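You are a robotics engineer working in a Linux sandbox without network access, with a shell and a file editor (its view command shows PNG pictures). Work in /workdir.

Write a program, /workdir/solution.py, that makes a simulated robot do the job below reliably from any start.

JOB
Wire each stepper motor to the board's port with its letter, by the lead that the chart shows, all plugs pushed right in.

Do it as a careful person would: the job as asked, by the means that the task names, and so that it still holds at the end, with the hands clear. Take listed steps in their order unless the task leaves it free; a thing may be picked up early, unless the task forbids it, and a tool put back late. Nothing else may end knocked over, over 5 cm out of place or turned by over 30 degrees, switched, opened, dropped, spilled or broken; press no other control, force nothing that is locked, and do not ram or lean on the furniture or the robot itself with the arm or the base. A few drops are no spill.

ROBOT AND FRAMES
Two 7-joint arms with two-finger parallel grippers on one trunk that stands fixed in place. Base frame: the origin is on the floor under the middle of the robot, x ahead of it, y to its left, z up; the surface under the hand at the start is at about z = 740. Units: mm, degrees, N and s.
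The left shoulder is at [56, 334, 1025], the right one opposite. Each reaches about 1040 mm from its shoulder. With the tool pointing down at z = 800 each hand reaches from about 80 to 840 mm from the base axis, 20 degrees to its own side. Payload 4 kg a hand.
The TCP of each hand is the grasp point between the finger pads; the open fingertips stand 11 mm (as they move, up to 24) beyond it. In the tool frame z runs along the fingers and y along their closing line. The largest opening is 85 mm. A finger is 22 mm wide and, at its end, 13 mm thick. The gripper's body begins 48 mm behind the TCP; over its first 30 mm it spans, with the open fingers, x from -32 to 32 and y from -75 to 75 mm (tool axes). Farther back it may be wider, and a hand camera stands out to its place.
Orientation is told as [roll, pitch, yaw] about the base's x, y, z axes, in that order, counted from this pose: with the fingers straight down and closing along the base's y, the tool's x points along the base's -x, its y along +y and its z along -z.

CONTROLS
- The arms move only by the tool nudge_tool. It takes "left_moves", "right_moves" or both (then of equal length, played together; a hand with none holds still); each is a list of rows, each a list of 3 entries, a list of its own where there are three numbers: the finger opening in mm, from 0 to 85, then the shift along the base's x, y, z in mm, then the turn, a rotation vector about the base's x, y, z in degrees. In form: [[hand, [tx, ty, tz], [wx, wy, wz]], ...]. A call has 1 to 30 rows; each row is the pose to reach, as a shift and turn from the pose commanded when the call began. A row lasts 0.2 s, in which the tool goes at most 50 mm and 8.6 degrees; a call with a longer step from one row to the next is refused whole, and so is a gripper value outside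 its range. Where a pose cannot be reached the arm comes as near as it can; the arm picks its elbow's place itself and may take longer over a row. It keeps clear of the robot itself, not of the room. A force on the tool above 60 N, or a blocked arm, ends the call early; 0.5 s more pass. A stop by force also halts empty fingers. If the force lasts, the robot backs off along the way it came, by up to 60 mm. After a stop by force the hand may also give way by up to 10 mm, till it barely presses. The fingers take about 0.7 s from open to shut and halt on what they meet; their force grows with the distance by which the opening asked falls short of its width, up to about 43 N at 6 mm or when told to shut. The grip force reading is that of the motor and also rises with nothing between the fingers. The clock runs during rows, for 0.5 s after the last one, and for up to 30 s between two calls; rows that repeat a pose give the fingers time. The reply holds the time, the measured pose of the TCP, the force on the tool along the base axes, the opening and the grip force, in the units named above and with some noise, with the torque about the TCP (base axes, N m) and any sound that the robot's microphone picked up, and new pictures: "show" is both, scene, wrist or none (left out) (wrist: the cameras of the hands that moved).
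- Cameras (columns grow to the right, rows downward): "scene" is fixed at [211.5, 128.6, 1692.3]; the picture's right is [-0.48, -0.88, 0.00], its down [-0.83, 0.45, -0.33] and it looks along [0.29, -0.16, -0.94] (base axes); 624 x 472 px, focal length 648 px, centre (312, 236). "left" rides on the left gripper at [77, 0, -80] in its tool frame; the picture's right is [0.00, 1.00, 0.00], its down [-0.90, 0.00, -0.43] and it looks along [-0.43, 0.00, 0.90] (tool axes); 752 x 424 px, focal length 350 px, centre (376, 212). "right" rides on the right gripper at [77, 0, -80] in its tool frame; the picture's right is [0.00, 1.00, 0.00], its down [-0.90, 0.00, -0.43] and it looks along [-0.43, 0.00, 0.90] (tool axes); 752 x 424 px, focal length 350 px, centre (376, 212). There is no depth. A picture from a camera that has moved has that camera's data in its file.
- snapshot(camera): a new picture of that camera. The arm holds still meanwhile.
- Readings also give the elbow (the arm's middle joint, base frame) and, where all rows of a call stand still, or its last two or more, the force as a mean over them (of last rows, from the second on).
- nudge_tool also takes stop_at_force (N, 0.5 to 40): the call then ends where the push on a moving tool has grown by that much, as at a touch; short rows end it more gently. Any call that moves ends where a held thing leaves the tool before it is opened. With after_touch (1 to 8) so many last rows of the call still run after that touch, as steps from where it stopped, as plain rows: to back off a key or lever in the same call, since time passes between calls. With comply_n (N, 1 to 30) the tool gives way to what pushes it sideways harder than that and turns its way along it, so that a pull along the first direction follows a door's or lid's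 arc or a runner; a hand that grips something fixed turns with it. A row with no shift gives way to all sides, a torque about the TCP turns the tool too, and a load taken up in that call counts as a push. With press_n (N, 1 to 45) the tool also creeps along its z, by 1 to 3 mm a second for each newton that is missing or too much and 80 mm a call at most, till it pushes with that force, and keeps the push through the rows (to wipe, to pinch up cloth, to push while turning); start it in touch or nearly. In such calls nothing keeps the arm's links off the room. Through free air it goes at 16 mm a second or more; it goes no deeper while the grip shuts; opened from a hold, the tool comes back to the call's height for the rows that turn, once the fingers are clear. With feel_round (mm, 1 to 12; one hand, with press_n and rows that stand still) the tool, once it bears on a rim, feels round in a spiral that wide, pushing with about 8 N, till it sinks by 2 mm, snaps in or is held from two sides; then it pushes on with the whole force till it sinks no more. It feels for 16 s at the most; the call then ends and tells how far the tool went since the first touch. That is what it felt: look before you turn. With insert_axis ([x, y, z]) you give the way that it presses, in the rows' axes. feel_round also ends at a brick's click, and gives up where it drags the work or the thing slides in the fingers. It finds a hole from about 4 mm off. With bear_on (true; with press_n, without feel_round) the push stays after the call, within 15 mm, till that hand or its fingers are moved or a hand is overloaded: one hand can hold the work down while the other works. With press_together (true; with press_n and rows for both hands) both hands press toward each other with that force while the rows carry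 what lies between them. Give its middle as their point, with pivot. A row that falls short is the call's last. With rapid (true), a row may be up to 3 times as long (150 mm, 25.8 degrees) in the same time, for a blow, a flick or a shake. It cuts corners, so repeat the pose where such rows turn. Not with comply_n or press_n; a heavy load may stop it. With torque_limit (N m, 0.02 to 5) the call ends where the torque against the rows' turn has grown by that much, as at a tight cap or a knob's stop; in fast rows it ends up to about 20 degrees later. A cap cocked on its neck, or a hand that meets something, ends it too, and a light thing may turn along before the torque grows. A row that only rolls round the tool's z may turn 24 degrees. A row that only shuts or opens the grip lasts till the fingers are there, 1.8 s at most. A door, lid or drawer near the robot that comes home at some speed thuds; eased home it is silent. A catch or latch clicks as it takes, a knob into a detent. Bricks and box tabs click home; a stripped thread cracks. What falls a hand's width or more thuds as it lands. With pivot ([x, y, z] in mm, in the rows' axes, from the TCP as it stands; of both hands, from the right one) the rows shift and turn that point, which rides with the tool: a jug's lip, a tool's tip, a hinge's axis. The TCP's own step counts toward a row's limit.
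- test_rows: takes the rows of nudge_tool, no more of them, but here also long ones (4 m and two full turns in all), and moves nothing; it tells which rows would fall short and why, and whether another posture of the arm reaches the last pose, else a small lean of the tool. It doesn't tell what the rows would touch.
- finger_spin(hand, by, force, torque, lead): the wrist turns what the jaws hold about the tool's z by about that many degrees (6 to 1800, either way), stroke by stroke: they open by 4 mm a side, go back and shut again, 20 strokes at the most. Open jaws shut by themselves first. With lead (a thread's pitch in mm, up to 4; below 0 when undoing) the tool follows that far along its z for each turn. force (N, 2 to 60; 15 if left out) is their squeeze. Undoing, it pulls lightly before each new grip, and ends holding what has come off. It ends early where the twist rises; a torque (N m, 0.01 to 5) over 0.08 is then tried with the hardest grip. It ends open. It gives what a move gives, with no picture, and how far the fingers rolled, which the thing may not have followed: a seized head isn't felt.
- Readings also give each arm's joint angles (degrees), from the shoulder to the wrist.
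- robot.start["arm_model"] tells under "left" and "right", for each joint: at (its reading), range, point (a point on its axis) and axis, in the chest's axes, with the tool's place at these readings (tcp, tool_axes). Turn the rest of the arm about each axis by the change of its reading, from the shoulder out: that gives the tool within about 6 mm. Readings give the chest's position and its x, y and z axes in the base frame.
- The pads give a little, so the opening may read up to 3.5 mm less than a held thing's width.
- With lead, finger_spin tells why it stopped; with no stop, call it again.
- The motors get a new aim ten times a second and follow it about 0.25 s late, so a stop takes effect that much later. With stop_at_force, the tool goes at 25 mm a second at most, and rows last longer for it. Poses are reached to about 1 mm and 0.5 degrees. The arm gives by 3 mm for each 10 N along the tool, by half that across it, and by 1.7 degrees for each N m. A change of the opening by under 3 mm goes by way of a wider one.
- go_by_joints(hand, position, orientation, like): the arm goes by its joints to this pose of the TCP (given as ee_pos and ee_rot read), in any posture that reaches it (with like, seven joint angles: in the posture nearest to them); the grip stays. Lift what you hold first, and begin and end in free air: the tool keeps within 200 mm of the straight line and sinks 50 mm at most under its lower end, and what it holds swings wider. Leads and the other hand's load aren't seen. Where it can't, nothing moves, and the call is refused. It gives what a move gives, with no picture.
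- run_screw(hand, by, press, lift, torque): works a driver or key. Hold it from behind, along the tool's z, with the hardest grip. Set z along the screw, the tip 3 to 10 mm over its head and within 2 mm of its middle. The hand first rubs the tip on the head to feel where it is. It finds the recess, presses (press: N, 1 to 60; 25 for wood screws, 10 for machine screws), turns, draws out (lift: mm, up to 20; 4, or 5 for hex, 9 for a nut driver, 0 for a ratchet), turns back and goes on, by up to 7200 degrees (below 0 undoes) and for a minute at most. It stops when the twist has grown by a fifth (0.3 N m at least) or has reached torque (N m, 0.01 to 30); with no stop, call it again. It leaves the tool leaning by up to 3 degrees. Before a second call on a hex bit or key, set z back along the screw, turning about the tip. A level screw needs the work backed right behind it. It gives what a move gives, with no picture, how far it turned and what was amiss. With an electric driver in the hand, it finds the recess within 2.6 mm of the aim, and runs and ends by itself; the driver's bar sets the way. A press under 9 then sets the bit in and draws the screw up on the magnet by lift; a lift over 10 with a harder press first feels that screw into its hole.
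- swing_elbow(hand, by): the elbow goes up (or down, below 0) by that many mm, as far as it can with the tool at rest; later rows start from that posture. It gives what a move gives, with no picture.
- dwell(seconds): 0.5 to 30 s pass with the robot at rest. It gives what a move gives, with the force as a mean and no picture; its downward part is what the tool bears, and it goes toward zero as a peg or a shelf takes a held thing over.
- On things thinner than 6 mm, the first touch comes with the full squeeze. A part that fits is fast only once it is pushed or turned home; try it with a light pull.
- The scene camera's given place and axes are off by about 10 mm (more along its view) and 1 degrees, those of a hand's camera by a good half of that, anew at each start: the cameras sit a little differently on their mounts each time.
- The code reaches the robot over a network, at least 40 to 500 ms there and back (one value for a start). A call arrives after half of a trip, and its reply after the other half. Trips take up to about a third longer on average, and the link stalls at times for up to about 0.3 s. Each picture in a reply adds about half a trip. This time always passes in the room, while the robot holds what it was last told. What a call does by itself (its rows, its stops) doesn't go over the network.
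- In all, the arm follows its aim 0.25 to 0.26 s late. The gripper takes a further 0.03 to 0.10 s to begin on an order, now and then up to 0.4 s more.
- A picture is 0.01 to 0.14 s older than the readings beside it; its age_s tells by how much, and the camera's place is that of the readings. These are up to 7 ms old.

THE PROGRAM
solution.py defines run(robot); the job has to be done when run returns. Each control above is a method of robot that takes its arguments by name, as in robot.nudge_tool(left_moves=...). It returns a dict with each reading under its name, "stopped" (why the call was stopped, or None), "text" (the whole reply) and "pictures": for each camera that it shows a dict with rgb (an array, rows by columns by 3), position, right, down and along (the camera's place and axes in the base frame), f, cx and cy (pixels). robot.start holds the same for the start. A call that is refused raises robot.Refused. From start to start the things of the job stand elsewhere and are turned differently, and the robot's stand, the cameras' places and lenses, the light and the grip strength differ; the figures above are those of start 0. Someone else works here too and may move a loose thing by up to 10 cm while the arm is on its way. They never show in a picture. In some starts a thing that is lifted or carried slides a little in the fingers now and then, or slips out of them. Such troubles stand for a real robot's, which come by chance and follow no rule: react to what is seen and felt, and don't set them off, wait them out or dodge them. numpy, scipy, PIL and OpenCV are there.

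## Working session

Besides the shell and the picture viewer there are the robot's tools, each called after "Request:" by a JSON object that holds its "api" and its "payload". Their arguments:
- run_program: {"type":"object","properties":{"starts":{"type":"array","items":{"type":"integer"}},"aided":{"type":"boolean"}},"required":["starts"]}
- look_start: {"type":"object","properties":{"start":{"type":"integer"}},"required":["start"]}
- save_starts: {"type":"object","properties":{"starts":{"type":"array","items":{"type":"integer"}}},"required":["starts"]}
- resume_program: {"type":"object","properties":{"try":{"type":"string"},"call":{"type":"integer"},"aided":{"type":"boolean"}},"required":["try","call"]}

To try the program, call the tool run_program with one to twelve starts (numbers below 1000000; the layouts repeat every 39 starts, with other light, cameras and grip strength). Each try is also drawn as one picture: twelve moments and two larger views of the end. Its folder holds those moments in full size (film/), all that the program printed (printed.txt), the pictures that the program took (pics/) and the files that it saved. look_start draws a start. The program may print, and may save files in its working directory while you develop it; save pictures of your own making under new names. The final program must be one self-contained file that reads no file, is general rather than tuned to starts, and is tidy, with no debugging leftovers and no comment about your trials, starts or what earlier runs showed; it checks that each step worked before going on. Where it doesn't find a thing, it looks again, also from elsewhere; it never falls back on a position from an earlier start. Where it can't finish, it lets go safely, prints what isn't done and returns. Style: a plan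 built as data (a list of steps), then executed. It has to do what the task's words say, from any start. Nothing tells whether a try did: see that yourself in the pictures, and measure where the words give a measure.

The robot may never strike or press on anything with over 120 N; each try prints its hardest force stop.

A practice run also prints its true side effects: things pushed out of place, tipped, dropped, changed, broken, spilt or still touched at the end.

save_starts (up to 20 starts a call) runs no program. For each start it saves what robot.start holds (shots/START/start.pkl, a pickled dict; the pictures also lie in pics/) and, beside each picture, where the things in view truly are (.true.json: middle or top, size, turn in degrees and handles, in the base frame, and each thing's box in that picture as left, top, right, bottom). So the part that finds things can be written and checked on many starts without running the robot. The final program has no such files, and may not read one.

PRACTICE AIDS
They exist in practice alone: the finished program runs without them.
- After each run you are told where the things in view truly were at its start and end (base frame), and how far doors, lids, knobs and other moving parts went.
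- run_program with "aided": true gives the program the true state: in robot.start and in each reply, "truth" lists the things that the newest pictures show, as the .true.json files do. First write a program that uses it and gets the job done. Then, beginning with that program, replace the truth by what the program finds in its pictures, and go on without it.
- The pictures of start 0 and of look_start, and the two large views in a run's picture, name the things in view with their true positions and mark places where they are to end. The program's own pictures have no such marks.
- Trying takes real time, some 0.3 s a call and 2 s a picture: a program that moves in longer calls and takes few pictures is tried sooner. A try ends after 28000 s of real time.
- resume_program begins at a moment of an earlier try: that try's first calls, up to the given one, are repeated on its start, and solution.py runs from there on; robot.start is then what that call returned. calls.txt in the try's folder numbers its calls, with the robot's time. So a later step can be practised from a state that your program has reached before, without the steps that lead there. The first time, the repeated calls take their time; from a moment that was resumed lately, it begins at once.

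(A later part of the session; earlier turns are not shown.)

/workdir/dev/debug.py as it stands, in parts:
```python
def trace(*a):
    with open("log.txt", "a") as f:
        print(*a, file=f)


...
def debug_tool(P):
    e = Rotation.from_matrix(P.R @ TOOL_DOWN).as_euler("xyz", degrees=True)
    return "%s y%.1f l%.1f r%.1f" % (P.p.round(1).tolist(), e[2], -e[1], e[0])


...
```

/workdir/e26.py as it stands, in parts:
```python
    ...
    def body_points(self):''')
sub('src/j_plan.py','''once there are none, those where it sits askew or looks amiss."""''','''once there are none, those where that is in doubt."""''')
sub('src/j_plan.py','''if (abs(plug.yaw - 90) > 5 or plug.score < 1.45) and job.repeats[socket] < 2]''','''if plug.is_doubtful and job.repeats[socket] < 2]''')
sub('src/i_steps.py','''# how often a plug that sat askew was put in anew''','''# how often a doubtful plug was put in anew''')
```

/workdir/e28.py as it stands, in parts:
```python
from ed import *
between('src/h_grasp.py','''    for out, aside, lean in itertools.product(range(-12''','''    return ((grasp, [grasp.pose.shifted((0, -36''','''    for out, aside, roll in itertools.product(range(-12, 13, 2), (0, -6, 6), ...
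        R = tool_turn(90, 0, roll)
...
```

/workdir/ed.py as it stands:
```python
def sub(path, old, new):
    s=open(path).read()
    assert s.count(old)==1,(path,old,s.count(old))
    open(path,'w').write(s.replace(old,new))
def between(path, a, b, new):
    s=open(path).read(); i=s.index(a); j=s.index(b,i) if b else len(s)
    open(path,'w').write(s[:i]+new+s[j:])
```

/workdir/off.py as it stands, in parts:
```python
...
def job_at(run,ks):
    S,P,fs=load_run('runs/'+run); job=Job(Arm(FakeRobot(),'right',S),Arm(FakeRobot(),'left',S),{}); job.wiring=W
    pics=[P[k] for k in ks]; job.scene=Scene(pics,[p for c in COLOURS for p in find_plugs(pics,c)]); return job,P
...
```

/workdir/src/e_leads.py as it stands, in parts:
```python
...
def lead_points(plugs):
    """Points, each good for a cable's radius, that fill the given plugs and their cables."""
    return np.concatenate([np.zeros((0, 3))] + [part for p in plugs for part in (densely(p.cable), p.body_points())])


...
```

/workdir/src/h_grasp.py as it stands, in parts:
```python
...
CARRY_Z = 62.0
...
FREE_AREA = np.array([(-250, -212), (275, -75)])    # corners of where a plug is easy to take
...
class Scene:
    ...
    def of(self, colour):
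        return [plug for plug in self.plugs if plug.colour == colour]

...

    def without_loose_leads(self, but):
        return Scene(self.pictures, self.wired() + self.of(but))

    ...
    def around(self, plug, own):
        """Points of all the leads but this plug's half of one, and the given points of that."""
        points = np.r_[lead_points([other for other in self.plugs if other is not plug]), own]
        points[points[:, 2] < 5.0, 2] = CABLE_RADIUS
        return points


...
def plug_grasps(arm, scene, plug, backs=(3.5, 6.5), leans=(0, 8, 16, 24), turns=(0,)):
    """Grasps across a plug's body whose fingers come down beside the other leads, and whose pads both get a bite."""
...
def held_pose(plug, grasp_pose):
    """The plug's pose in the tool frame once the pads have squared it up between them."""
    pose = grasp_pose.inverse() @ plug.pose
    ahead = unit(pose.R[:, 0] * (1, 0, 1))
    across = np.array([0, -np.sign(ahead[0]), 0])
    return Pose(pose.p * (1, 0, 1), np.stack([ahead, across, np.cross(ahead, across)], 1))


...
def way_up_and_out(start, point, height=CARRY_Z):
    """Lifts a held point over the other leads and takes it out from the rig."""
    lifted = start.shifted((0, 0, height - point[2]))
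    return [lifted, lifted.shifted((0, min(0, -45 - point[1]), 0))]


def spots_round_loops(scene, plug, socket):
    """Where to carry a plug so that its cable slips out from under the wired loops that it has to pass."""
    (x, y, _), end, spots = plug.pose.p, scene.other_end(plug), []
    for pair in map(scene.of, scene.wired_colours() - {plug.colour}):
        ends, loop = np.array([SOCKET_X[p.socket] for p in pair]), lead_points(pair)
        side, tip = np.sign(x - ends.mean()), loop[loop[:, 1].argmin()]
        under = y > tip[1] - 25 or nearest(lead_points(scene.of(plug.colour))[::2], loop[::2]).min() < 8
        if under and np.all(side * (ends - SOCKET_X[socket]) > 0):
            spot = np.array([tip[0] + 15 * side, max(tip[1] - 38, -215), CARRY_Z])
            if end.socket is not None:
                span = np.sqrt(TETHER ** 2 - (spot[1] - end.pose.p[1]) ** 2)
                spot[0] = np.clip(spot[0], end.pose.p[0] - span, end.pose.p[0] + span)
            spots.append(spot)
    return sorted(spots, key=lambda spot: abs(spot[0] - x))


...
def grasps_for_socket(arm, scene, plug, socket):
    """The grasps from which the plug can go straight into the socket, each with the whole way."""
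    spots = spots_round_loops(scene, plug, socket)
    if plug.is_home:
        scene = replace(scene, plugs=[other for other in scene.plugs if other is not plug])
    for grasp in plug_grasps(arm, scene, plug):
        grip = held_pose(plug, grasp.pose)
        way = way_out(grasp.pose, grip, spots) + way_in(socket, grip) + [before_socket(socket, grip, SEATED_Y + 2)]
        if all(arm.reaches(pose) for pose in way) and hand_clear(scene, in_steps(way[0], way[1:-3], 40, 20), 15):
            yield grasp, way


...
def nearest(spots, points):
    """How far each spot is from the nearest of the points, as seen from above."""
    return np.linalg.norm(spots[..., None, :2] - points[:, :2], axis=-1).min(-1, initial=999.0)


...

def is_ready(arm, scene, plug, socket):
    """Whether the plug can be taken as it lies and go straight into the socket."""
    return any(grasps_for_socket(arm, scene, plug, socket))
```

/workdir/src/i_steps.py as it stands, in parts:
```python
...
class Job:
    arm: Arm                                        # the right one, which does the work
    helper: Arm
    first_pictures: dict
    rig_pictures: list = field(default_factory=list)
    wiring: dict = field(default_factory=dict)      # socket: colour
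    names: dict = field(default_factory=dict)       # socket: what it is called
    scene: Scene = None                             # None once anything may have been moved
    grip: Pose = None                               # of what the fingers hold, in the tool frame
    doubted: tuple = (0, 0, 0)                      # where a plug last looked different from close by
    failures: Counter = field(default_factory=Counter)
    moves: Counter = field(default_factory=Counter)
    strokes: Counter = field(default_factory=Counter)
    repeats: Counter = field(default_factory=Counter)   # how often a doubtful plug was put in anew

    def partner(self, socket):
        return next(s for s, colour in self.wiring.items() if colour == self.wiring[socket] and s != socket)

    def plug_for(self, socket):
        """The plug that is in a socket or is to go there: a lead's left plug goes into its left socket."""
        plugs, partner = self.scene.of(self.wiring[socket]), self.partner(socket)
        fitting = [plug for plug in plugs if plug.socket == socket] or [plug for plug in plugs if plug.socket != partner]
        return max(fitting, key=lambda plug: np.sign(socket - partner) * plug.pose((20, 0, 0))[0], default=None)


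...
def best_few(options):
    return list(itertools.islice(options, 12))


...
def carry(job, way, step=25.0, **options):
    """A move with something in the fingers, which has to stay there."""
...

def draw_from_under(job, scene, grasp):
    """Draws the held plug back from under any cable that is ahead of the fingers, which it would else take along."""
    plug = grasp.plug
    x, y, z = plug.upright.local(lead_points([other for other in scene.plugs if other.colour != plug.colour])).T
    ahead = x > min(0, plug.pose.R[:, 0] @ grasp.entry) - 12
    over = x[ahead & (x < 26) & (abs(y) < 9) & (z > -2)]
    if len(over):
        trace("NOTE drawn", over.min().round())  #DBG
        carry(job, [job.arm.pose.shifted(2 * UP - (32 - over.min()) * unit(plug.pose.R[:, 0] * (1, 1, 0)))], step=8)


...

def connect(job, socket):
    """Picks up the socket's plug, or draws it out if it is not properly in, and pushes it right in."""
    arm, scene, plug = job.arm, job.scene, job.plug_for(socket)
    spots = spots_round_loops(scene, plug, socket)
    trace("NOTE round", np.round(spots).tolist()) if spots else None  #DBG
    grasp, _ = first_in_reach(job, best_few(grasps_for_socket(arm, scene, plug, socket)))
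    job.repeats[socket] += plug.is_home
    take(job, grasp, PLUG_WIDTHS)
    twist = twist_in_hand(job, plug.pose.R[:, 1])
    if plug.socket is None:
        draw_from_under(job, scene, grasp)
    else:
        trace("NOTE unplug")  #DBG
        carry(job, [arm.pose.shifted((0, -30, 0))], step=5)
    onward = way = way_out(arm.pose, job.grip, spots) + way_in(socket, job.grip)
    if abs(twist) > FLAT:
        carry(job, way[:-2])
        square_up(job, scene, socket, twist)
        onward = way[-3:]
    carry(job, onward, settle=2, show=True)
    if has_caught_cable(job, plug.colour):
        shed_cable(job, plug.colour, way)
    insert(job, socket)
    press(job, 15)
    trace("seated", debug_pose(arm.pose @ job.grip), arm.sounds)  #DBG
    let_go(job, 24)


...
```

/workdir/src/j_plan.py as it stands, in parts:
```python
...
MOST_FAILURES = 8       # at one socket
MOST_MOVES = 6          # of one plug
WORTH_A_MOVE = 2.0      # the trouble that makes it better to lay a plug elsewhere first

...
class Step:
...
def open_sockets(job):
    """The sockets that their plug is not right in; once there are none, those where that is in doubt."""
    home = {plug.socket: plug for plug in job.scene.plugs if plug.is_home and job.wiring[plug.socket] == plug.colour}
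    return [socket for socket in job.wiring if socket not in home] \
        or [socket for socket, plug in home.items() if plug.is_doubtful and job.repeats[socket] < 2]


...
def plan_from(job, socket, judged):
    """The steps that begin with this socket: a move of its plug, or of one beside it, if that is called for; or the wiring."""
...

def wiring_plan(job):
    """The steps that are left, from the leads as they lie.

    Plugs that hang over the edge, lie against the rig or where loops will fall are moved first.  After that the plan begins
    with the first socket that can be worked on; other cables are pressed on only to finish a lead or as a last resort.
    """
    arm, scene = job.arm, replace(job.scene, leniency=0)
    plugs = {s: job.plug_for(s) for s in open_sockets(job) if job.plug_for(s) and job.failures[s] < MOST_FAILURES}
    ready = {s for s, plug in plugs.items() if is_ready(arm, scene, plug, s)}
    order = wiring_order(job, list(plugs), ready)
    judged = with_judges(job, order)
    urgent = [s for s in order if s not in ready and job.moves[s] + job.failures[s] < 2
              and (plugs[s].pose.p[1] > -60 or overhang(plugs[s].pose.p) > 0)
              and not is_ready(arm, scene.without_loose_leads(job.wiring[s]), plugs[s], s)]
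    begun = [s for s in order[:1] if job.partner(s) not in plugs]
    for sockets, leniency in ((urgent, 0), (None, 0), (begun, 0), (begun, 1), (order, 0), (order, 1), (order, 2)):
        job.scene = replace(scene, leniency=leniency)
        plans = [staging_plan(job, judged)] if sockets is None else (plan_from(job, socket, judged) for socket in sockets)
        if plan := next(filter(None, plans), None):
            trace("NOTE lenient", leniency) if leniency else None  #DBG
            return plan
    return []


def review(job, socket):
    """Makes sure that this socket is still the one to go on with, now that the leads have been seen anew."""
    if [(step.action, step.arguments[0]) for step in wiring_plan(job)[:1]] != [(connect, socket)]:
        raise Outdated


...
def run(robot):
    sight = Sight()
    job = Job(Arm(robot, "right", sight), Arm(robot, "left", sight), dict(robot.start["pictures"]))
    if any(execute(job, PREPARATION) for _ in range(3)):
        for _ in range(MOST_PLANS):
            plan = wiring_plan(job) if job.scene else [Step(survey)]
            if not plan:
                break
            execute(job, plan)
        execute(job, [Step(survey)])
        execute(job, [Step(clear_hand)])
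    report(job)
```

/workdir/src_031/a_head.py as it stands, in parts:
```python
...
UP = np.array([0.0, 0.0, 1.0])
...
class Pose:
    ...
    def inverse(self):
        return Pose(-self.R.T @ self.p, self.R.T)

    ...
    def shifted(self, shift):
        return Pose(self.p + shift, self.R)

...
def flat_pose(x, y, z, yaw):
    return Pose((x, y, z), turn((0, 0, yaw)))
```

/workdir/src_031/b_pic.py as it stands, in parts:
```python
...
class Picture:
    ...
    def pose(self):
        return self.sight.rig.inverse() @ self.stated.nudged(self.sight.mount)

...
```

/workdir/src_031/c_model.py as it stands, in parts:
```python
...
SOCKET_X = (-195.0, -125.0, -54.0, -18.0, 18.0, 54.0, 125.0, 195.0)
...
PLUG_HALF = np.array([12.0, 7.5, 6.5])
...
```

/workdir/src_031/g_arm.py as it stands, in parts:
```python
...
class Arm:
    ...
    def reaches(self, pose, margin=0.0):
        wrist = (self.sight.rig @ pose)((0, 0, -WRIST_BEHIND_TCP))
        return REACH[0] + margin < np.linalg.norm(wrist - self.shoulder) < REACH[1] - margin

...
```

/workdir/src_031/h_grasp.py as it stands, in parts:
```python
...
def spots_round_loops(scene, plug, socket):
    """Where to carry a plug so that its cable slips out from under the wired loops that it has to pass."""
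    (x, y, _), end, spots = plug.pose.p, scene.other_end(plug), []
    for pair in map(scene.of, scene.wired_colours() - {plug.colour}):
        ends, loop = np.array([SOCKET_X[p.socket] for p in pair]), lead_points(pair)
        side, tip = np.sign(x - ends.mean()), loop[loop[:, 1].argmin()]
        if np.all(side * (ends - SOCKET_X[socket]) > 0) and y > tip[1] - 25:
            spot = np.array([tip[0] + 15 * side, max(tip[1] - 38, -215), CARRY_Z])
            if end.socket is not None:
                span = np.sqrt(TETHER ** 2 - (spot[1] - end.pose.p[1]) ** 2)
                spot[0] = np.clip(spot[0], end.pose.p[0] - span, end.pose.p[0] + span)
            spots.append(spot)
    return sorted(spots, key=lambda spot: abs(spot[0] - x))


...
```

View /workdir/v/a.png

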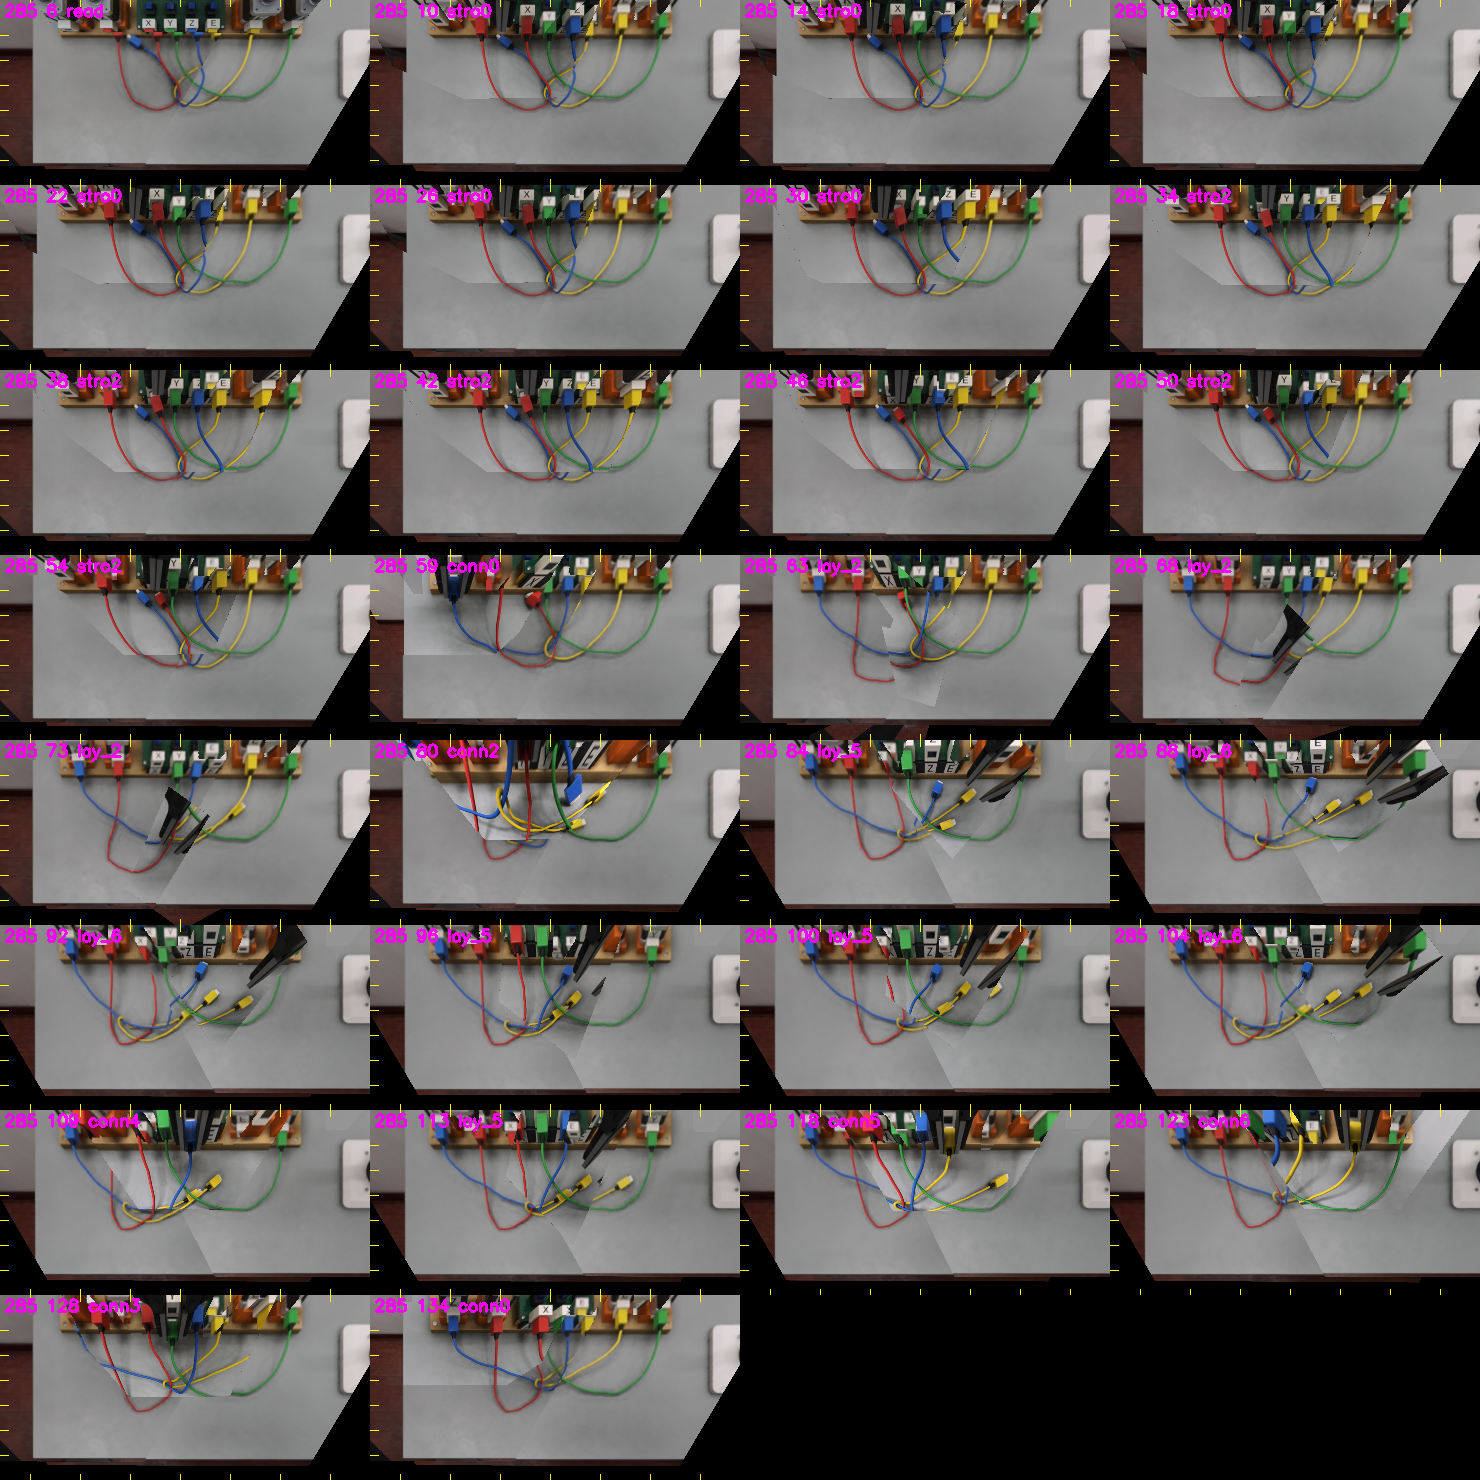

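```bash
cd /workdir; cp src_031/*.py src/; cat > e27.py <<'E'
from ed import *
sub('src/h_grasp.py','''        if np.all(side * (ends - SOCKET_X[socket]) > 0) and y > tip[1] - 25:
''','''        under = y > tip[1] - 25 or nearest(lead_points(scene.of(plug.colour))[::2], loop[::2]).min() < 8
        if under and np.all(side * (ends - SOCKET_X[socket]) > 0):
''')
sub('src/h_grasp.py','''    def without_loose_leads(''','''    def without(self, plug):
        return replace(self, plugs=[other for other in self.plugs if other is not plug])

    def without_loose_leads(''')
sub('src/h_grasp.py','''    if plug.is_home:
        scene = replace(scene, plugs=[other for other in scene.plugs if other is not plug])
''','''    scene = scene.without(plug) if plug.is_home else scene
''')
sub('src/h_grasp.py','''lead_points([other for other in self.plugs if other is not plug]), own]''','''lead_points(self.without(plug).plugs), own]''')
sub('src/h_grasp.py','''def is_ready(''','''def unpluggings(arm, scene, plug, partner):
    """Ways to draw a seated plug out and lay it in the open, where its cable from the `partner` socket lies slack."""
    side, scene = np.sign(plug.socket - partner), scene.without(plug)
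    places = np.clip([(SOCKET_X[partner] + side * x, y) for x, y in ((200, -205), (170, -210), (225, -180), (245, -150))], *FREE_AREA)
    x, y = places[np.minimum(nearest(places, lead_points(scene.plugs)), 40).argmax()]
    for grasp in plug_grasps(arm, scene, plug):
        laid = flat_pose(x, y, PLUG_HALF[2] + 1, 90 - 90 * side) @ held_pose(plug, grasp.pose).inverse()
        if arm.reaches(laid):
            grasp.note = "unplug", 0  #DBG
            yield grasp, way_up_and_out(grasp.pose, plug.pose.p) + [laid.shifted(CARRY_Z * UP), laid]


def is_ready(''')
between('src/i_steps.py','def draw_from_under(','''    x, y, z = plug.upright''','''def draw_back(job, scene, grasp):
    """Draws the held plug out of its socket, or from under any cable ahead of the fingers, which it would else take along."""
    plug = grasp.plug
    if plug.socket is not None:
        trace("NOTE unplug")  #DBG
        return carry(job, [job.arm.pose.shifted((0, -30, 0))], step=5)
''')
sub('src/i_steps.py','''    if plug.socket is None:
        draw_from_under(job, scene, grasp)
    else:
        trace("NOTE unplug")  #DBG
        carry(job, [arm.pose.shifted((0, -30, 0))], step=5)
''','''    draw_back(job, scene, grasp)
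''')
sub('src/i_steps.py','draw_from_under(job','draw_back(job')
sub('src/i_steps.py','''    failures: Counter''','''    put_off: dict = field(default_factory=dict)     # socket: the one that has to be wired before it
    failures: Counter''')
sub('src/i_steps.py','''def connect(''','''def put_off(job, socket, until):
    """Leaves a socket open until another is wired, whose plug gets a fresh start."""
    job.put_off[socket], job.moves[until], job.failures[until] = until, 0, 0


def connect(''')
sub('src/j_plan.py','''def wiring_plan(job):
    """The steps that are left, from the leads as they lie.''','''def wiring_plan(job, sockets):
    """The steps that are left for these sockets, from the leads as they lie.''')
sub('src/j_plan.py','''for s in open_sockets(job) if job.plug_for(s) and job.failures[s] < MOST_FAILURES}''','''for s in sockets if job.plug_for(s) and job.failures[s] < MOST_FAILURES}''')
sub('src/j_plan.py','''    for sockets, leniency in ((urgent''','''    for firsts, leniency in ((urgent''')
sub('src/j_plan.py','''if sockets is None else (plan_from(job, socket, judged) for socket in sockets)''','''if firsts is None else (plan_from(job, socket, judged) for socket in firsts)''')
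sub('src/j_plan.py','''def review(''','''def clearing_plan(job, sockets):
    """The steps, if any, that take a seated plug out again whose lead hems in the plug for one of these sockets."""
    scene, pairs = job.scene, []
    for socket, other in itertools.product(sockets, scene.plugs):
        plug = job.plug_for(socket)
        if plug and plug.socket is None and other.colour != plug.colour and other.socket not in (None, *job.put_off):
            pairs.append((nearest(np.r_[plug.pose([(20, 0, 0), (0, 0, 0)]), plug.cable[:5]], lead_points([other])).mean(), socket, other))
    for gap, socket, other in sorted(pairs, key=lambda pair: pair[0]):
        options = best_few(unpluggings(job.arm, scene, other, job.partner(other.socket)))
        if options and gap < 50 and len(job.put_off) < MOST_CLEARINGS:
            return [Step(put_off, (other.socket, socket)), Step(lay_free, (other.socket, options)), Step(survey)]
    return []


def next_plan(job):
    if job.scene is None:
        return [Step(survey)]
    sockets = open_sockets(job)
    due = [socket for socket in sockets if job.put_off.get(socket) not in sockets]
    return wiring_plan(job, due) or clearing_plan(job, due) or (wiring_plan(job, sockets) if due != sockets else [])


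def review(''')
sub('src/j_plan.py','''for step in wiring_plan(job)[:1]]''','''for step in next_plan(job)[:1]]''')
sub('src/j_plan.py','''            plan = wiring_plan(job) if job.scene else [Step(survey)]
''','''            plan = next_plan(job)
''')
sub('src/j_plan.py','''WORTH_A_MOVE = 2.0 ''','''MOST_CLEARINGS = 4      # seated plugs that are taken out again to get at another
WORTH_A_MOVE = 2.0 ''')
E
python3 e27.py; cat > t36.py <<'E'
from off import *
for ks in ([37,38,39],[42,43,44],[52,53,54],[65,66,67]):
    job,P=job_at('031_start285',ks)
    plan=next_plan(job); print(ks,[(s.action.__name__,s.arguments[:1]) for s in plan[:3]])
print([debug_tool(p) for p in plan[1].arguments[1][0][1]])
E
python3 t36.py; ./build.sh dev
```

```text
order 8.0 (2, 4, 0, 3, 7) {0, 2, 3}
[37, 38, 39] [('connect', (2,)), ('survey', ()), ('review', (4,))]
order 11.5 (7, 3, 0, 4) {3, 4, 7}
[42, 43, 44] [('connect', (7,)), ('survey', ()), ('review', (3,))]
order 13.0 (4, 0) {4}
NOTE stage 0 4.0 2.5
[52, 53, 54] [('connect', (4,)), ('survey', ()), ('review', (0,))]
order 8.8 (0,) set()
[65, 66, 67] [('put_off', (2,)), ('lay_free', (2,)), ('survey', ())]
['[-54.0, -17.5, 81.6] y91.2 l8.0 r0.0', '[-54.0, -51.3, 81.6] y91.2 l8.0 r0.0', '[69.1, -205.0, 89.2] y0.0 l6.9 r0.0', '[69.1, -205.0, 27.2] y0.0 l6.9 r0.0']
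1943 solution.py
```

Request:
{"api": "resume_program", "payload": {"try": "runs/031_start285", "call": 202}}

```text
start 285: the program ran to its end; ended at 1628 s after 454 calls; force stops 0; side effects: none; picture: runs/034_start285/film.png
truly, at the start (base frame, mm): green motor lead middle [477.0, -11.0, 743.0]; green plug middle [342.0, 111.0, 746.0], turned 48.0 degrees; green plug middle [611.0, -135.0, 746.0], turned -132.0 degrees; red motor lead middle [482.0, 59.0, 743.0]; red plug middle [350.0, 184.0, 746.0], turned 47.0 degrees; red plug middle [616.0, -66.0, 746.0], turned -133.0 degrees; yellow motor lead middle [628.0, 55.0, 744.0]; yellow plug middle [535.0, 212.0, 747.0], turned 27.0 degrees; yellow plug middle [734.0, -93.0, 746.0], turned -142.0 degrees; blue motor lead middle [522.0, 162.0, 743.0]; blue plug middle [376.0, 269.0, 746.0], turned 49.0 degrees; blue plug middle [668.0, 55.0, 746.0], turned -133.0 degrees; wiring chart middle [746.0, 324.0, 873.0], turned -46.0 degrees
truly, at the end (base frame, mm): green motor lead middle [614.0, 24.0, 765.0]; green plug middle [588.0, 162.0, 780.0], turned -48.0 degrees; green plug middle [739.0, 11.0, 780.0], turned -45.0 degrees; red motor lead middle [514.0, 144.0, 764.0]; red plug middle [563.0, 187.0, 780.0], turned -45.0 degrees; red plug middle [513.0, 237.0, 780.0], turned 135.0 degrees; yellow motor lead middle [580.0, 56.0, 763.0]; yellow plug middle [640.0, 111.0, 780.0], turned -45.0 degrees; yellow plug middle [689.0, 61.0, 781.0], turned -45.0 degrees; blue motor lead middle [509.0, 161.0, 769.0]; blue plug middle [463.0, 287.0, 780.0], turned 135.0 degrees; blue plug middle [614.0, 136.0, 780.0], turned -45.0 degrees; wiring chart middle [779.0, 357.0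, 873.0], turned -45.0 degrees
truly, parts that move: little finger link turns from 0 (shut) to 95 (open) degrees: 85 at the start, 85 to 85 on the way, 85 at the end; little finger tip turns from 0 (shut) to 95 (open) degrees: 85 at the start, 85 to 85 on the way, 85 at the end
measure_rig failed: the rig's shape does not fit the pictures
measure_rig failed: the rig's shape does not fit the pictures
connect (port X) failed: the arm stopped on its way (stopped in row 20 (left hand): the arm was blocked; the commanded pose is now the measured one)
connect (port X) failed: the fingers shut to 0.0 mm
lay_free (port X) failed: the red lead is no longer where it lay
lay_free (port X) failed: the red lead is no longer where it lay
lay_free (port X) failed: the red lead is no longer where it lay
lay_free (port X) failed: the red lead is no longer where it lay
survey failed: the arm fell short of its aim
All eight plugs are right in.
```

```bash
cd /workdir; head -40 runs/034_start285/log.txt | cut -c1-200;  grep -n -E "STEP|NOTE|SETBACK|pop|^move|^grasp|seated" runs/034_start285/log.txt | grep -v "STEP survey" | grep -v review | cut -c1-150; grep -n "LEFT" runs/034_start285/log.txt | cut -c1-230
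```

```text
STEP park_left_hand ()
STEP find_rig ()
NOTE rig 0.34
STEP measure_rig ()
      t482.7 [-3.0, -102.7, 260.1] y89.9 l-0.0 r0.2 F [0.6, -0.1, 0.8] o 84.8 q [29, 58, -53, 34, -137, -99, -11]   
      t483.9 [-3.0, -102.7, 259.9] y89.9 l-0.0 r0.1 F [0.0, -0.1, -0.3] o 84.8 q [29, 58, -53, 34, -137, -99, -11] PIC0  
      t487.2 [-58.0, -77.0, 169.1] y140.3 l-0.1 r-0.5 F [0.2, 0.1, -0.3] o 84.8 q [32, 65, -58, 39, -129, -91, 31] PIC1  
      t490.8 [-150.6, -17.5, 128.2] y89.9 l12.2 r0.3 F [-0.1, 0.4, -0.2] o 84.8 q [39, 65, -50, 46, -130, -72, -29] PIC2  
      t494.3 [12.3, -69.9, 171.0] y35.0 l-0.2 r-0.2 F [0.4, -0.6, 0.5] o 84.8 q [29, 62, -43, 37, -142, -89, -64] PIC3  
      t498.2 [139.4, -25.7, 133.2] y90.1 l15.0 r0.0 F [0.3, -0.1, -0.3] o 84.8 q [12, 65, -54, 48, -131, -68, -5] PIC4  
calibrated [0.66 0.59 0.57 0.54 0.5 ] [610.22 157.8  740.  ] -44.97 [ 3.92 -9.55  1.55 -0.11  0.04  0.17]
SETBACK the rig's shape does not fit the pictures
STEP park_left_hand ()
STEP find_rig ()
NOTE rig 0
      t503.1 [451.3, -329.0, 388.2] y-0.1 l0.2 r0.0 F [-0.5, -0.9, 0.3] o 84.8 q [-42, 19, -61, 78, -164, -92, -17] PIC5  
NOTE rig 0.24
      t507.2 [480.2, -60.6, 391.5] y-0.1 l-0.0 r0.2 F [0.5, 0.8, 0.3] o 84.8 q [9, 34, -53, 55, -153, -101, -51] PIC6  
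NOTE rig 0.5
STEP measure_rig ()
      t511.7 [-3.7, -103.1, 259.4] y90.1 l0.2 r-0.0 F [-0.1, -0.4, 0.6] o 84.8 q [27, 57, -55, 37, -136, -98, -12]   
      t513.0 [-2.6, -102.6, 260.7] y90.0 l-0.2 r-0.3 F [0.0, 0.4, 0.1] o 84.8 q [27, 57, -55, 36, -135, -99, -11] PIC7  
      t516.3 [-58.0, -76.6, 168.8] y139.9 l-0.1 r0.3 F [-0.1, -0.0, -0.1] o 84.8 q [32, 66, -60, 37, -128, -93, 32] PIC8  
      t519.7 [-150.7, -17.2, 129.1] y89.9 l12.2 r-0.0 F [-0.2, 0.3, 0.1] o 84.8 q [39, 66, -52, 46, -128, -73, -30] PIC9  
      t523.2 [13.1, -70.7, 170.5] y35.2 l-0.2 r0.2 F [0.2, -0.5, 0.0] o 84.8 q [28, 63, -47, 38, -140, -89, -64] PIC10  
      t527.2 [138.9, -24.8, 132.8] y89.9 l15.3 r-0.2 F [0.3, 0.4, 0.2] o 84.8 q [12, 66, -56, 48, -128, -69, -6] PIC11  
calibrated [0.66 0.58 0.54 0.55 0.5 ] [610.   157.81 740.  ] -44.96 [ 4.1  -9.64  1.43 -0.08  0.02  0.16]
SETBACK the rig's shape does not fit the pictures
STEP park_left_hand ()
STEP find_rig ()
NOTE rig 0
      t531.9 [448.8, -331.4, 389.0] y-0.2 l-0.0 r0.0 F [-0.6, -0.7, 0.5] o 84.8 q [-46, 21, -68, 78, -161, -93, -20] PIC12  
NOTE rig 0.24
      t536.0 [479.5, -58.2, 390.7] y-0.1 l-0.0 r0.0 F [0.0, 0.6, 0.0] o 84.8 q [8, 36, -58, 55, -150, -102, -53] PIC13  
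NOTE rig 0.49
STEP measure_rig ()
      t540.4 [-3.8, -102.7, 260.0] y90.1 l0.1 r0.0 F [-0.1, 0.0, 0.2] o 84.8 q [27, 58, -57, 37, -134, -99, -12]   
      t541.7 [-1.8, -103.0, 260.0] y90.1 l0.2 r-0.0 F [-0.2, 0.2, -0.2] o 84.8 q [26, 58, -58, 37, -134, -99, -12] PIC14  
      t545.1 [-59.4, -75.5, 169.5] y139.8 l-0.5 r0.3 F [-0.2, 0.1, 0.0] o 84.8 q [33, 67, -61, 36, -126, -94, 32] PIC15  
      t548.4 [-149.9, -16.5, 127.5] y90.0 l12.1 r-0.3 F [-0.3, 0.1, 0.0] o 84.8 q [39, 66, -54, 45, -126, -74, -30] PIC16  
1:STEP park_left_hand ()
2:STEP find_rig ()
3:NOTE rig 0.34
4:STEP measure_rig ()
12:SETBACK the rig's shape does not fit the pictures
13:STEP park_left_hand ()
14:STEP find_rig ()
15:NOTE rig 0
17:NOTE rig 0.24
19:NOTE rig 0.5
20:STEP measure_rig ()
28:SETBACK the rig's shape does not fit the pictures
29:STEP park_left_hand ()
30:STEP find_rig ()
31:NOTE rig 0
33:NOTE rig 0.24
35:NOTE rig 0.49
36:STEP measure_rig ()
44:STEP read_wiring ()
62:STEP put_off (2,)
63:STEP lay_free (2,)
64:move [69.3, -205.0, 27.3] y0.0 l6.3 r0.0 ('unplug', 0)
65:grasp red [-54.1, -18.0, 59.6] y90.7 l8.0 r0.0 24 0.0 0.75
73:NOTE unplug
74:      t587.2 [-55.0, -48.7, 60.5] y90.7 l7.8 r-0.1 F [-0.5, 0.5, 0.0] o 15.1 q [27, 69, -55, 56, -124, -69, -27]   ['heard: pop']
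93:NOTE stage 0 3.2 2.3
94:STEP lay_free (0,)
95:move [-210.8, -132.1, 31.3] y127.1 l10.0 r-9.0 (np.float64(7.18), True)
96:grasp blue [-70.8, -32.1, 30.3] y127.1 l10.0 r-9.0 24 0.0 4.0
123:STEP connect (0,)
124:grasp blue [-190.3, -132.1, 28.5] y176.5 l8.0 r0.0 24 0.0 0.17
135:NOTE meet ([-195.0, -110.0, 100.0], [0.0, -35.0, 90.0]) (np.float64(-1.0), -90) 13.3
147:NOTE twist 0.0 14.5
156:seated ([-195.4, -11.3, 41.2], [-0.2, 0.9, 89.8]) ['heard: snap']
172:NOTE stage 2 4.2 3.4
173:STEP lay_free (2,)
174:move [34.4, -170.1, 35.2] y-35.0 l10.0 r0.0 (np.float64(5.56), True)
175:grasp red [35.1, -129.4, 34.2] y-48.9 l10.0 r0.0 24 0.0 5.0
176:NOTE slide [ 24. -27.  -0.]
202:STEP connect (2,)
203:grasp red [35.9, -152.1, 32.7] y-57.8 l8.0 r0.0 24 0.0 0.17
213:NOTE meet ([-54.0, -110.0, 100.0], [0.0, -20.0, 90.0]) (np.float64(-2.0), -90) 13.4
219:SETBACK the arm stopped on its way (stopped in row 20 (left hand): the arm was blocked; the commanded pose is now the measured one)
230:NOTE doubtful ['red']
232:NOTE doubtful ['red']
234:NOTE doubtful ['red']
245:STEP connect (2,)
246:grasp red [-16.0, -73.1, 32.4] y20.6 l24.0 r0.0 24 0.0 9.13
247:NOTE slide [-24.  -9.   0.]
256:SETBACK the fingers shut to 0.0 mm
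272:STEP lay_free (2,)
273:move [-95.0, -158.4, 27.5] y5.0 l30.0 r0.0 (np.float64(7.92), True)
274:grasp red [-35.0, -78.4, 26.5] y5.0 l30.0 r0.0 18 52.0 4.0
277:SETBACK the red lead is no longer where it lay
293:NOTE lenient 2
294:STEP lay_free (2,)
295:move [-144.3, -160.7, 25.3] y158.6 l-0.0 r0.0 (np.float64(21.27), False)
296:grasp red [-64.3, -140.7, 24.3] y158.6 l-0.0 r0.0 18 140.0 1.84
322:STEP lay_free (2,)
323:move [-76.3, -150.6, 27.5] y-2.1 l30.0 r0.0 (np.float64(12.6), True)
324:grasp red [-36.3, -90.6, 26.5] y-2.1 l30.0 r0.0 11 44.0 7.37
327:SETBACK the red lead is no longer where it lay
343:STEP lay_free (2,)
344:move [-94.2, -151.3, 27.5] y0.5 l30.0 r0.0 (np.float64(13.44), True)
345:grasp red [-34.2, -91.3, 26.5] y0.5 l30.0 r0.0 11 44.0 7.97
348:SETBACK the red lead is no longer where it lay
364:STEP lay_free (2,)
365:move [-95.0, -147.3, 27.5] y-4.7 l30.0 r0.0 (np.float64(11.38), True)
366:grasp red [-35.0, -87.3, 26.5] y-4.7 l30.0 r0.0 18 44.0 5.51
369:SETBACK the red lead is no longer where it lay
385:STEP connect (1,)
386:grasp red [-125.8, -19.9, 59.7] y89.3 l8.0 r0.0 24 0.0 0.17
394:NOTE unplug
395:      t994.4 [-125.9, -50.0, 60.6] y89.4 l8.0 r0.0 F [0.0, 0.3, 1.2] o 15.1 q [36, 66, -45, 55, -133, -66, -31]   ['heard: pop', 'hardest press of
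404:seated ([-125.1, -12.6, 40.7], [-0.4, 0.7, 90.0]) ['heard: snap']
421:NOTE lenient 2
423:NOTE lenient 2
424:STEP lay_free (2,)
425:move [-175.4, -123.9, 25.8] y109.6 l-0.0 r0.0 (np.float64(37.13), False)
426:grasp red [-115.4, -143.9, 24.8] y109.6 l-0.0 r0.0 18 116.0 2.02
440:      t1042.1 [-121.3, -132.8, 259.3] y90.3 l-2.7 r0.1 F [0.4, -0.3, 0.9] o 85.1 q [37, 54, -52, 43, -141, -98, -24] PIC77  ['heard: pop', 'hardes
443:NOTE doubtful ['red']
445:NOTE doubtful ['red']
456:STEP connect (1,)
457:grasp red [-128.2, -191.2, 26.6] y164.6 l8.0 r0.0 24 0.0 0.17
474:seated ([-125.1, -12.4, 40.2], [-0.1, 1.1, 89.9]) ['heard: snap']
491:NOTE lenient 2
493:NOTE lenient 2
494:STEP lay_free (2,)
495:move [-159.4, -124.7, 34.9] y118.5 l-0.0 r0.0 (np.float64(40.05), False)
496:grasp red [-119.4, -144.7, 33.9] y118.5 l-0.0 r0.0 18 116.0 3.58
510:      t1122.6 [-122.7, -131.4, 256.4] y90.3 l-2.6 r0.0 F [0.1, -0.2, 0.6] o 85.3 q [37, 54, -52, 43, -141, -97, -24] PIC88  ['heard: pop', 'hardes
522:NOTE stage 1 6.1 4.0
523:STEP lay_free (1,)
524:move [-270.7, -205.1, 25.3] y103.3 l-0.0 r0.0 (np.float64(0.51), True)
525:grasp red [-110.7, -185.1, 24.3] y103.3 l-0.0 r0.0 18 100.0 1.57
533:      t1148.3 [-271.9, -205.3, 36.3] y103.1 l-0.2 r-0.1 F [1.3, -0.5, -0.3] o 2.8 q [45, 62, -48, 76, -132, -63, -42]   ['heard: pop', 'hardest pr
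551:STEP lay_free (4,)
552:move [-227.7, -199.9, 25.3] y169.2 l-0.0 r0.0 (np.float64(13.83), False)
553:grasp blue [-67.7, -79.9, 24.3] y169.2 l-0.0 r0.0 18 156.0 1.9
561:      t1180.8 [-226.6, -200.3, 37.1] y169.6 l-0.1 r0.1 F [-0.2, 0.5, -0.5] o 2.9 q [37, 66, -58, 78, -123, -67, 23]   ['heard: pop, pop', 'hardest
570:NOTE doubtful ['blue']
572:NOTE doubtful ['blue']
574:NOTE doubtful ['blue']
585:STEP lay_free (5,)
586:move [-57.6, -136.8, 29.4] y74.1 l-0.0 r0.0 (np.float64(12.98), True)
587:grasp yellow [-37.6, -76.8, 28.4] y74.1 l-0.0 r0.0 18 36.0 2.6
604:NOTE doubtful ['blue']
606:NOTE doubtful ['blue']
608:NOTE doubtful ['blue']
619:STEP lay_free (0,)
620:move [-206.9, -221.6, 28.8] y159.9 l-0.0 r0.0 (np.float64(5.34), True)
621:grasp blue [-286.9, -181.6, 27.8] y159.9 l-0.0 r0.0 18 28.0 2.77
638:NOTE doubtful ['blue']
640:NOTE doubtful ['blue']
642:NOTE doubtful ['blue']
653:STEP connect (5,)
654:grasp yellow [-83.3, -82.1, 26.6] y141.6 l8.0 r0.0 24 0.0 0.17
670:seated ([54.3, -11.6, 39.8], [-0.1, 0.5, 90.1]) ['heard: snap']
677:NOTE doubtful ['blue']
679:NOTE doubtful ['blue']
681:NOTE doubtful ['blue']
694:STEP connect (6,)
695:grasp yellow [121.8, -20.5, 59.6] y82.4 l8.0 r-0.0 24 0.0 0.17
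703:NOTE unplug
704:      t1368.7 [123.0, -48.5, 60.2] y82.8 l7.9 r0.2 F [-0.4, 0.4, -0.4] o 15.2 q [16, 69, -47, 48, -134, -68, -13]   ['heard: pop', 'hardest press 
722:seated ([124.4, -12.4, 40.5], [-0.1, -0.2, 89.9]) ['heard: snap']
727:SETBACK the arm fell short of its aim
732:NOTE doubtful ['blue']
734:NOTE doubtful ['blue']
736:NOTE doubtful ['blue']
747:STEP connect (4,)
748:grasp blue [-226.3, -164.6, 27.4] y4.5 l8.0 r0.0 24 0.0 0.17
764:seated ([17.8, -12.2, 40.4], [-0.2, 1.0, 89.9]) ['heard: snap']
782:STEP connect (0,)
783:grasp blue [-215.0, -56.4, 28.6] y133.9 l8.0 r0.0 24 0.0 0.17
793:NOTE meet ([-195.0, -110.0, 100.0], [0.0, -35.0, 90.0]) (np.float64(0.0), -90) 13.0
805:NOTE twist 0.0 15.1
814:seated ([-195.2, -12.6, 39.7], [-0.3, 0.9, 90.1]) ['heard: snap']
832:STEP connect (2,)
833:grasp red [-101.5, -177.4, 26.6] y-170.7 l8.0 r0.0 24 0.0 4.33
834:NOTE slide [26.  4. -0.]
851:seated ([-54.1, -12.1, 40.2], [-0.2, 0.8, 89.8]) ['heard: snap']
868:STEP connect (1,)
869:grasp red [-152.2, -142.9, 28.9] y-145.6 l8.0 r0.0 24 0.0 0.17
880:NOTE meet ([-125.0, -110.0, 100.0], [0.0, -35.0, 90.0]) (np.float64(0.0), -90) 12.7
892:NOTE twist 2.0 15.4
901:seated ([-125.0, -11.2, 40.4], [-0.4, 0.8, 90.3]) ['heard: snap']
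918:STEP clear_hand ()
136:      t665.7 LEFT [-192.9, -61.1, 139.0] y88.3 l-55.0 r-0.9 F [0.6, -0.3, -0.3] o 18.4 q [-24, 57, -27, 81, -13, 89, 142]   
137:      t667.6 LEFT [-196.3, -79.0, 122.9] y88.8 l-55.0 r-0.8 F [-0.2, -0.5, -1.5] o 18.4 q [-24, 57, -26, 85, -14, 84, 143]   
138:      t668.6 LEFT [-194.4, -80.1, 123.9] y88.3 l-55.0 r-0.9 F [-0.1, -0.6, 0.3] o 18.4 q [-24, 57, -26, 85, -14, 85, 143]   
139:      t670.1 LEFT [-194.4, -80.1, 123.9] y88.5 l-55.0 r-0.7 F [0.1, 0.1, -0.2] o 4.8 q [-24, 57, -26, 85, -14, 85, 143]   
141:      t674.8 LEFT [-194.2, -79.7, 122.0] y-0.4 l-0.3 r-55.2 F [0.7, -0.3, 1.0] o 4.8 q [-42, 96, -98, 84, 41, 98, 176]   
143:      t677.5 LEFT [-194.3, -79.5, 122.0] y-0.4 l-0.4 r-55.3 F [0.2, -0.0, -0.2] o 17.9 q [-42, 96, -98, 84, 41, 98, 176]   
144:      t678.4 LEFT [-194.8, -58.8, 137.8] y-0.3 l-0.3 r-55.3 F [-0.1, -0.1, -0.4] o 17.9 q [-41, 96, -102, 80, 41, 103, 176]   
145:      t684.8 LEFT [-563.4, 26.5, 419.3] y119.1 l-0.4 r0.2 F [0.1, 0.8, 0.1] o 17.9 q [-118, 35, -114, 86, 33, 107, 116]   
146:      t685.9 LEFT [-651.1, 30.0, 418.7] y125.1 l-0.4 r0.0 F [0.1, -0.4, 0.0] o 17.9 q [-129, 34, -107, 82, 33, 106, 129]   
214:      t772.0 LEFT [-54.8, -54.7, 128.4] y85.6 l-70.4 r-3.3 F [-0.1, -0.1, 1.2] o 17.9 q [-18, 88, -64, 42, 5, 108, 115]  stopped in row 20 (left hand): the arm was blocked; the commanded pose is now the measured one ['the left
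216:      t774.4 LEFT [-55.1, -53.7, 128.4] y85.8 l-70.3 r-3.1 F [0.4, 0.2, -0.2] o 17.9 q [-18, 88, -64, 42, 5, 108, 115]   ['hardest press of base, trunk or arm so far: 45 N']
217:      t775.2 LEFT [-54.0, -32.2, 136.5] y85.3 l-70.3 r-3.4 F [-0.1, -0.1, -1.5] o 17.9 q [-16, 88, -63, 33, 5, 114, 116]   ['the left forearm leant on something, up to 13 N', 'hardest press of base, trunk or arm so far: 45 N']
218:      t780.1 LEFT [-656.0, 33.7, 417.7] y124.9 l-0.3 r-0.3 F [-0.1, -0.3, 0.6] o 17.9 q [-132, 27, -98, 81, 27, 101, 139]   ['the left forearm leant on something, up to 9 N', 'hardest press of base, trunk or arm so far: 45 N']
794:      t1470.4 LEFT [-194.1, -58.8, 135.3] y89.3 l-55.1 r-0.1 F [-0.4, 0.5, 0.2] o 17.9 q [-38, 70, -61, 80, 11, 88, 117]   ['hardest press of base, trunk or arm so far: 45 N']
795:      t1472.3 LEFT [-195.4, -78.7, 122.0] y89.9 l-54.9 r0.1 F [0.4, 1.2, -0.8] o 17.9 q [-39, 71, -61, 84, 11, 84, 117]   ['hardest press of base, trunk or arm so far: 45 N']
796:      t1473.3 LEFT [-194.8, -79.1, 121.1] y89.9 l-54.9 r-0.0 F [-1.0, -0.8, 0.2] o 17.9 q [-39, 71, -60, 84, 11, 83, 116]   ['hardest press of base, trunk or arm so far: 45 N']
797:      t1474.8 LEFT [-194.8, -79.1, 121.2] y89.9 l-54.9 r-0.0 F [0.0, 0.0, -0.0] o 4.7 q [-39, 71, -60, 84, 11, 83, 116]   ['hardest press of base, trunk or arm so far: 45 N']
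799:      t1479.6 LEFT [-195.0, -79.4, 122.1] y-0.0 l-0.1 r-55.0 F [0.1, 0.7, 0.3] o 4.7 q [-42, 96, -99, 84, 42, 98, 175]   ['hardest press of base, trunk or arm so far: 45 N']
801:      t1482.5 LEFT [-194.8, -79.1, 122.2] y-0.4 l-0.1 r-55.0 F [0.4, -0.1, -0.2] o 17.8 q [-42, 96, -99, 84, 42, 99, 175]   ['hardest press of base, trunk or arm so far: 45 N']
802:      t1483.6 LEFT [-194.4, -58.3, 135.8] y-0.1 l-0.0 r-55.0 F [0.1, -0.8, 0.2] o 17.8 q [-42, 96, -102, 80, 42, 103, 176]   ['hardest press of base, trunk or arm so far: 45 N']
803:      t1490.6 LEFT [-563.5, 28.9, 420.7] y119.2 l-0.0 r0.0 F [0.4, -0.2, 0.3] o 17.8 q [-119, 34, -114, 86, 32, 107, 117]   ['hardest press of base, trunk or arm so far: 45 N']
804:      t1491.7 LEFT [-652.6, 32.2, 419.4] y124.9 l-0.2 r-0.2 F [0.4, -0.3, 0.2] o 17.8 q [-128, 35, -108, 82, 34, 107, 128]   ['hardest press of base, trunk or arm so far: 45 N']
881:      t1580.6 LEFT [-127.5, -59.5, 134.5] y90.7 l-55.1 r0.8 F [-0.5, 0.1, 0.3] o 17.8 q [-31, 74, -64, 70, 12, 91, 112]   ['hardest press of base, trunk or arm so far: 45 N']
882:      t1582.4 LEFT [-122.0, -79.1, 124.2] y90.9 l-55.5 r0.3 F [-0.3, -0.1, 0.2] o 17.8 q [-30, 75, -64, 73, 12, 86, 111]   ['hardest press of base, trunk or arm so far: 45 N']
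883:      t1583.5 LEFT [-124.6, -80.0, 123.2] y90.8 l-55.0 r0.9 F [0.1, -1.0, -0.8] o 17.8 q [-30, 75, -64, 74, 13, 86, 111]   ['hardest press of base, trunk or arm so far: 45 N']
884:      t1585.0 LEFT [-124.3, -80.0, 123.2] y90.8 l-55.0 r0.8 F [0.5, -0.2, -0.1] o 4.9 q [-30, 75, -64, 74, 12, 86, 111]   ['hardest press of base, trunk or arm so far: 45 N']
886:      t1590.0 LEFT [-125.8, -79.9, 121.3] y0.4 l-0.3 r-55.2 F [-0.5, 0.4, 0.3] o 4.9 q [-33, 96, -101, 74, 43, 99, 175]   ['hardest press of base, trunk or arm so far: 45 N']
888:      t1592.7 LEFT [-125.8, -79.8, 121.3] y0.4 l-0.1 r-55.6 F [-0.2, -0.1, 0.1] o 17.7 q [-33, 96, -101, 74, 43, 99, 176]   ['hardest press of base, trunk or arm so far: 45 N']
889:      t1593.5 LEFT [-125.7, -58.9, 135.2] y0.5 l-0.1 r-55.6 F [-0.2, 0.4, -0.2] o 17.7 q [-32, 97, -105, 69, 45, 104, 175]   ['hardest press of base, trunk or arm so far: 45 N']
890:      t1600.0 LEFT [-567.8, 27.4, 421.3] y119.1 l-0.3 r0.2 F [-0.1, 0.3, 0.7] o 17.7 q [-120, 34, -113, 86, 32, 107, 118]   ['hardest press of base, trunk or arm so far: 45 N']
891:      t1601.1 LEFT [-655.1, 30.5, 420.7] y124.8 l-0.4 r0.0 F [-0.7, -0.6, -0.7] o 17.7 q [-129, 34, -106, 81, 33, 107, 130]   ['hardest press of base, trunk or arm so far: 45 N']
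```

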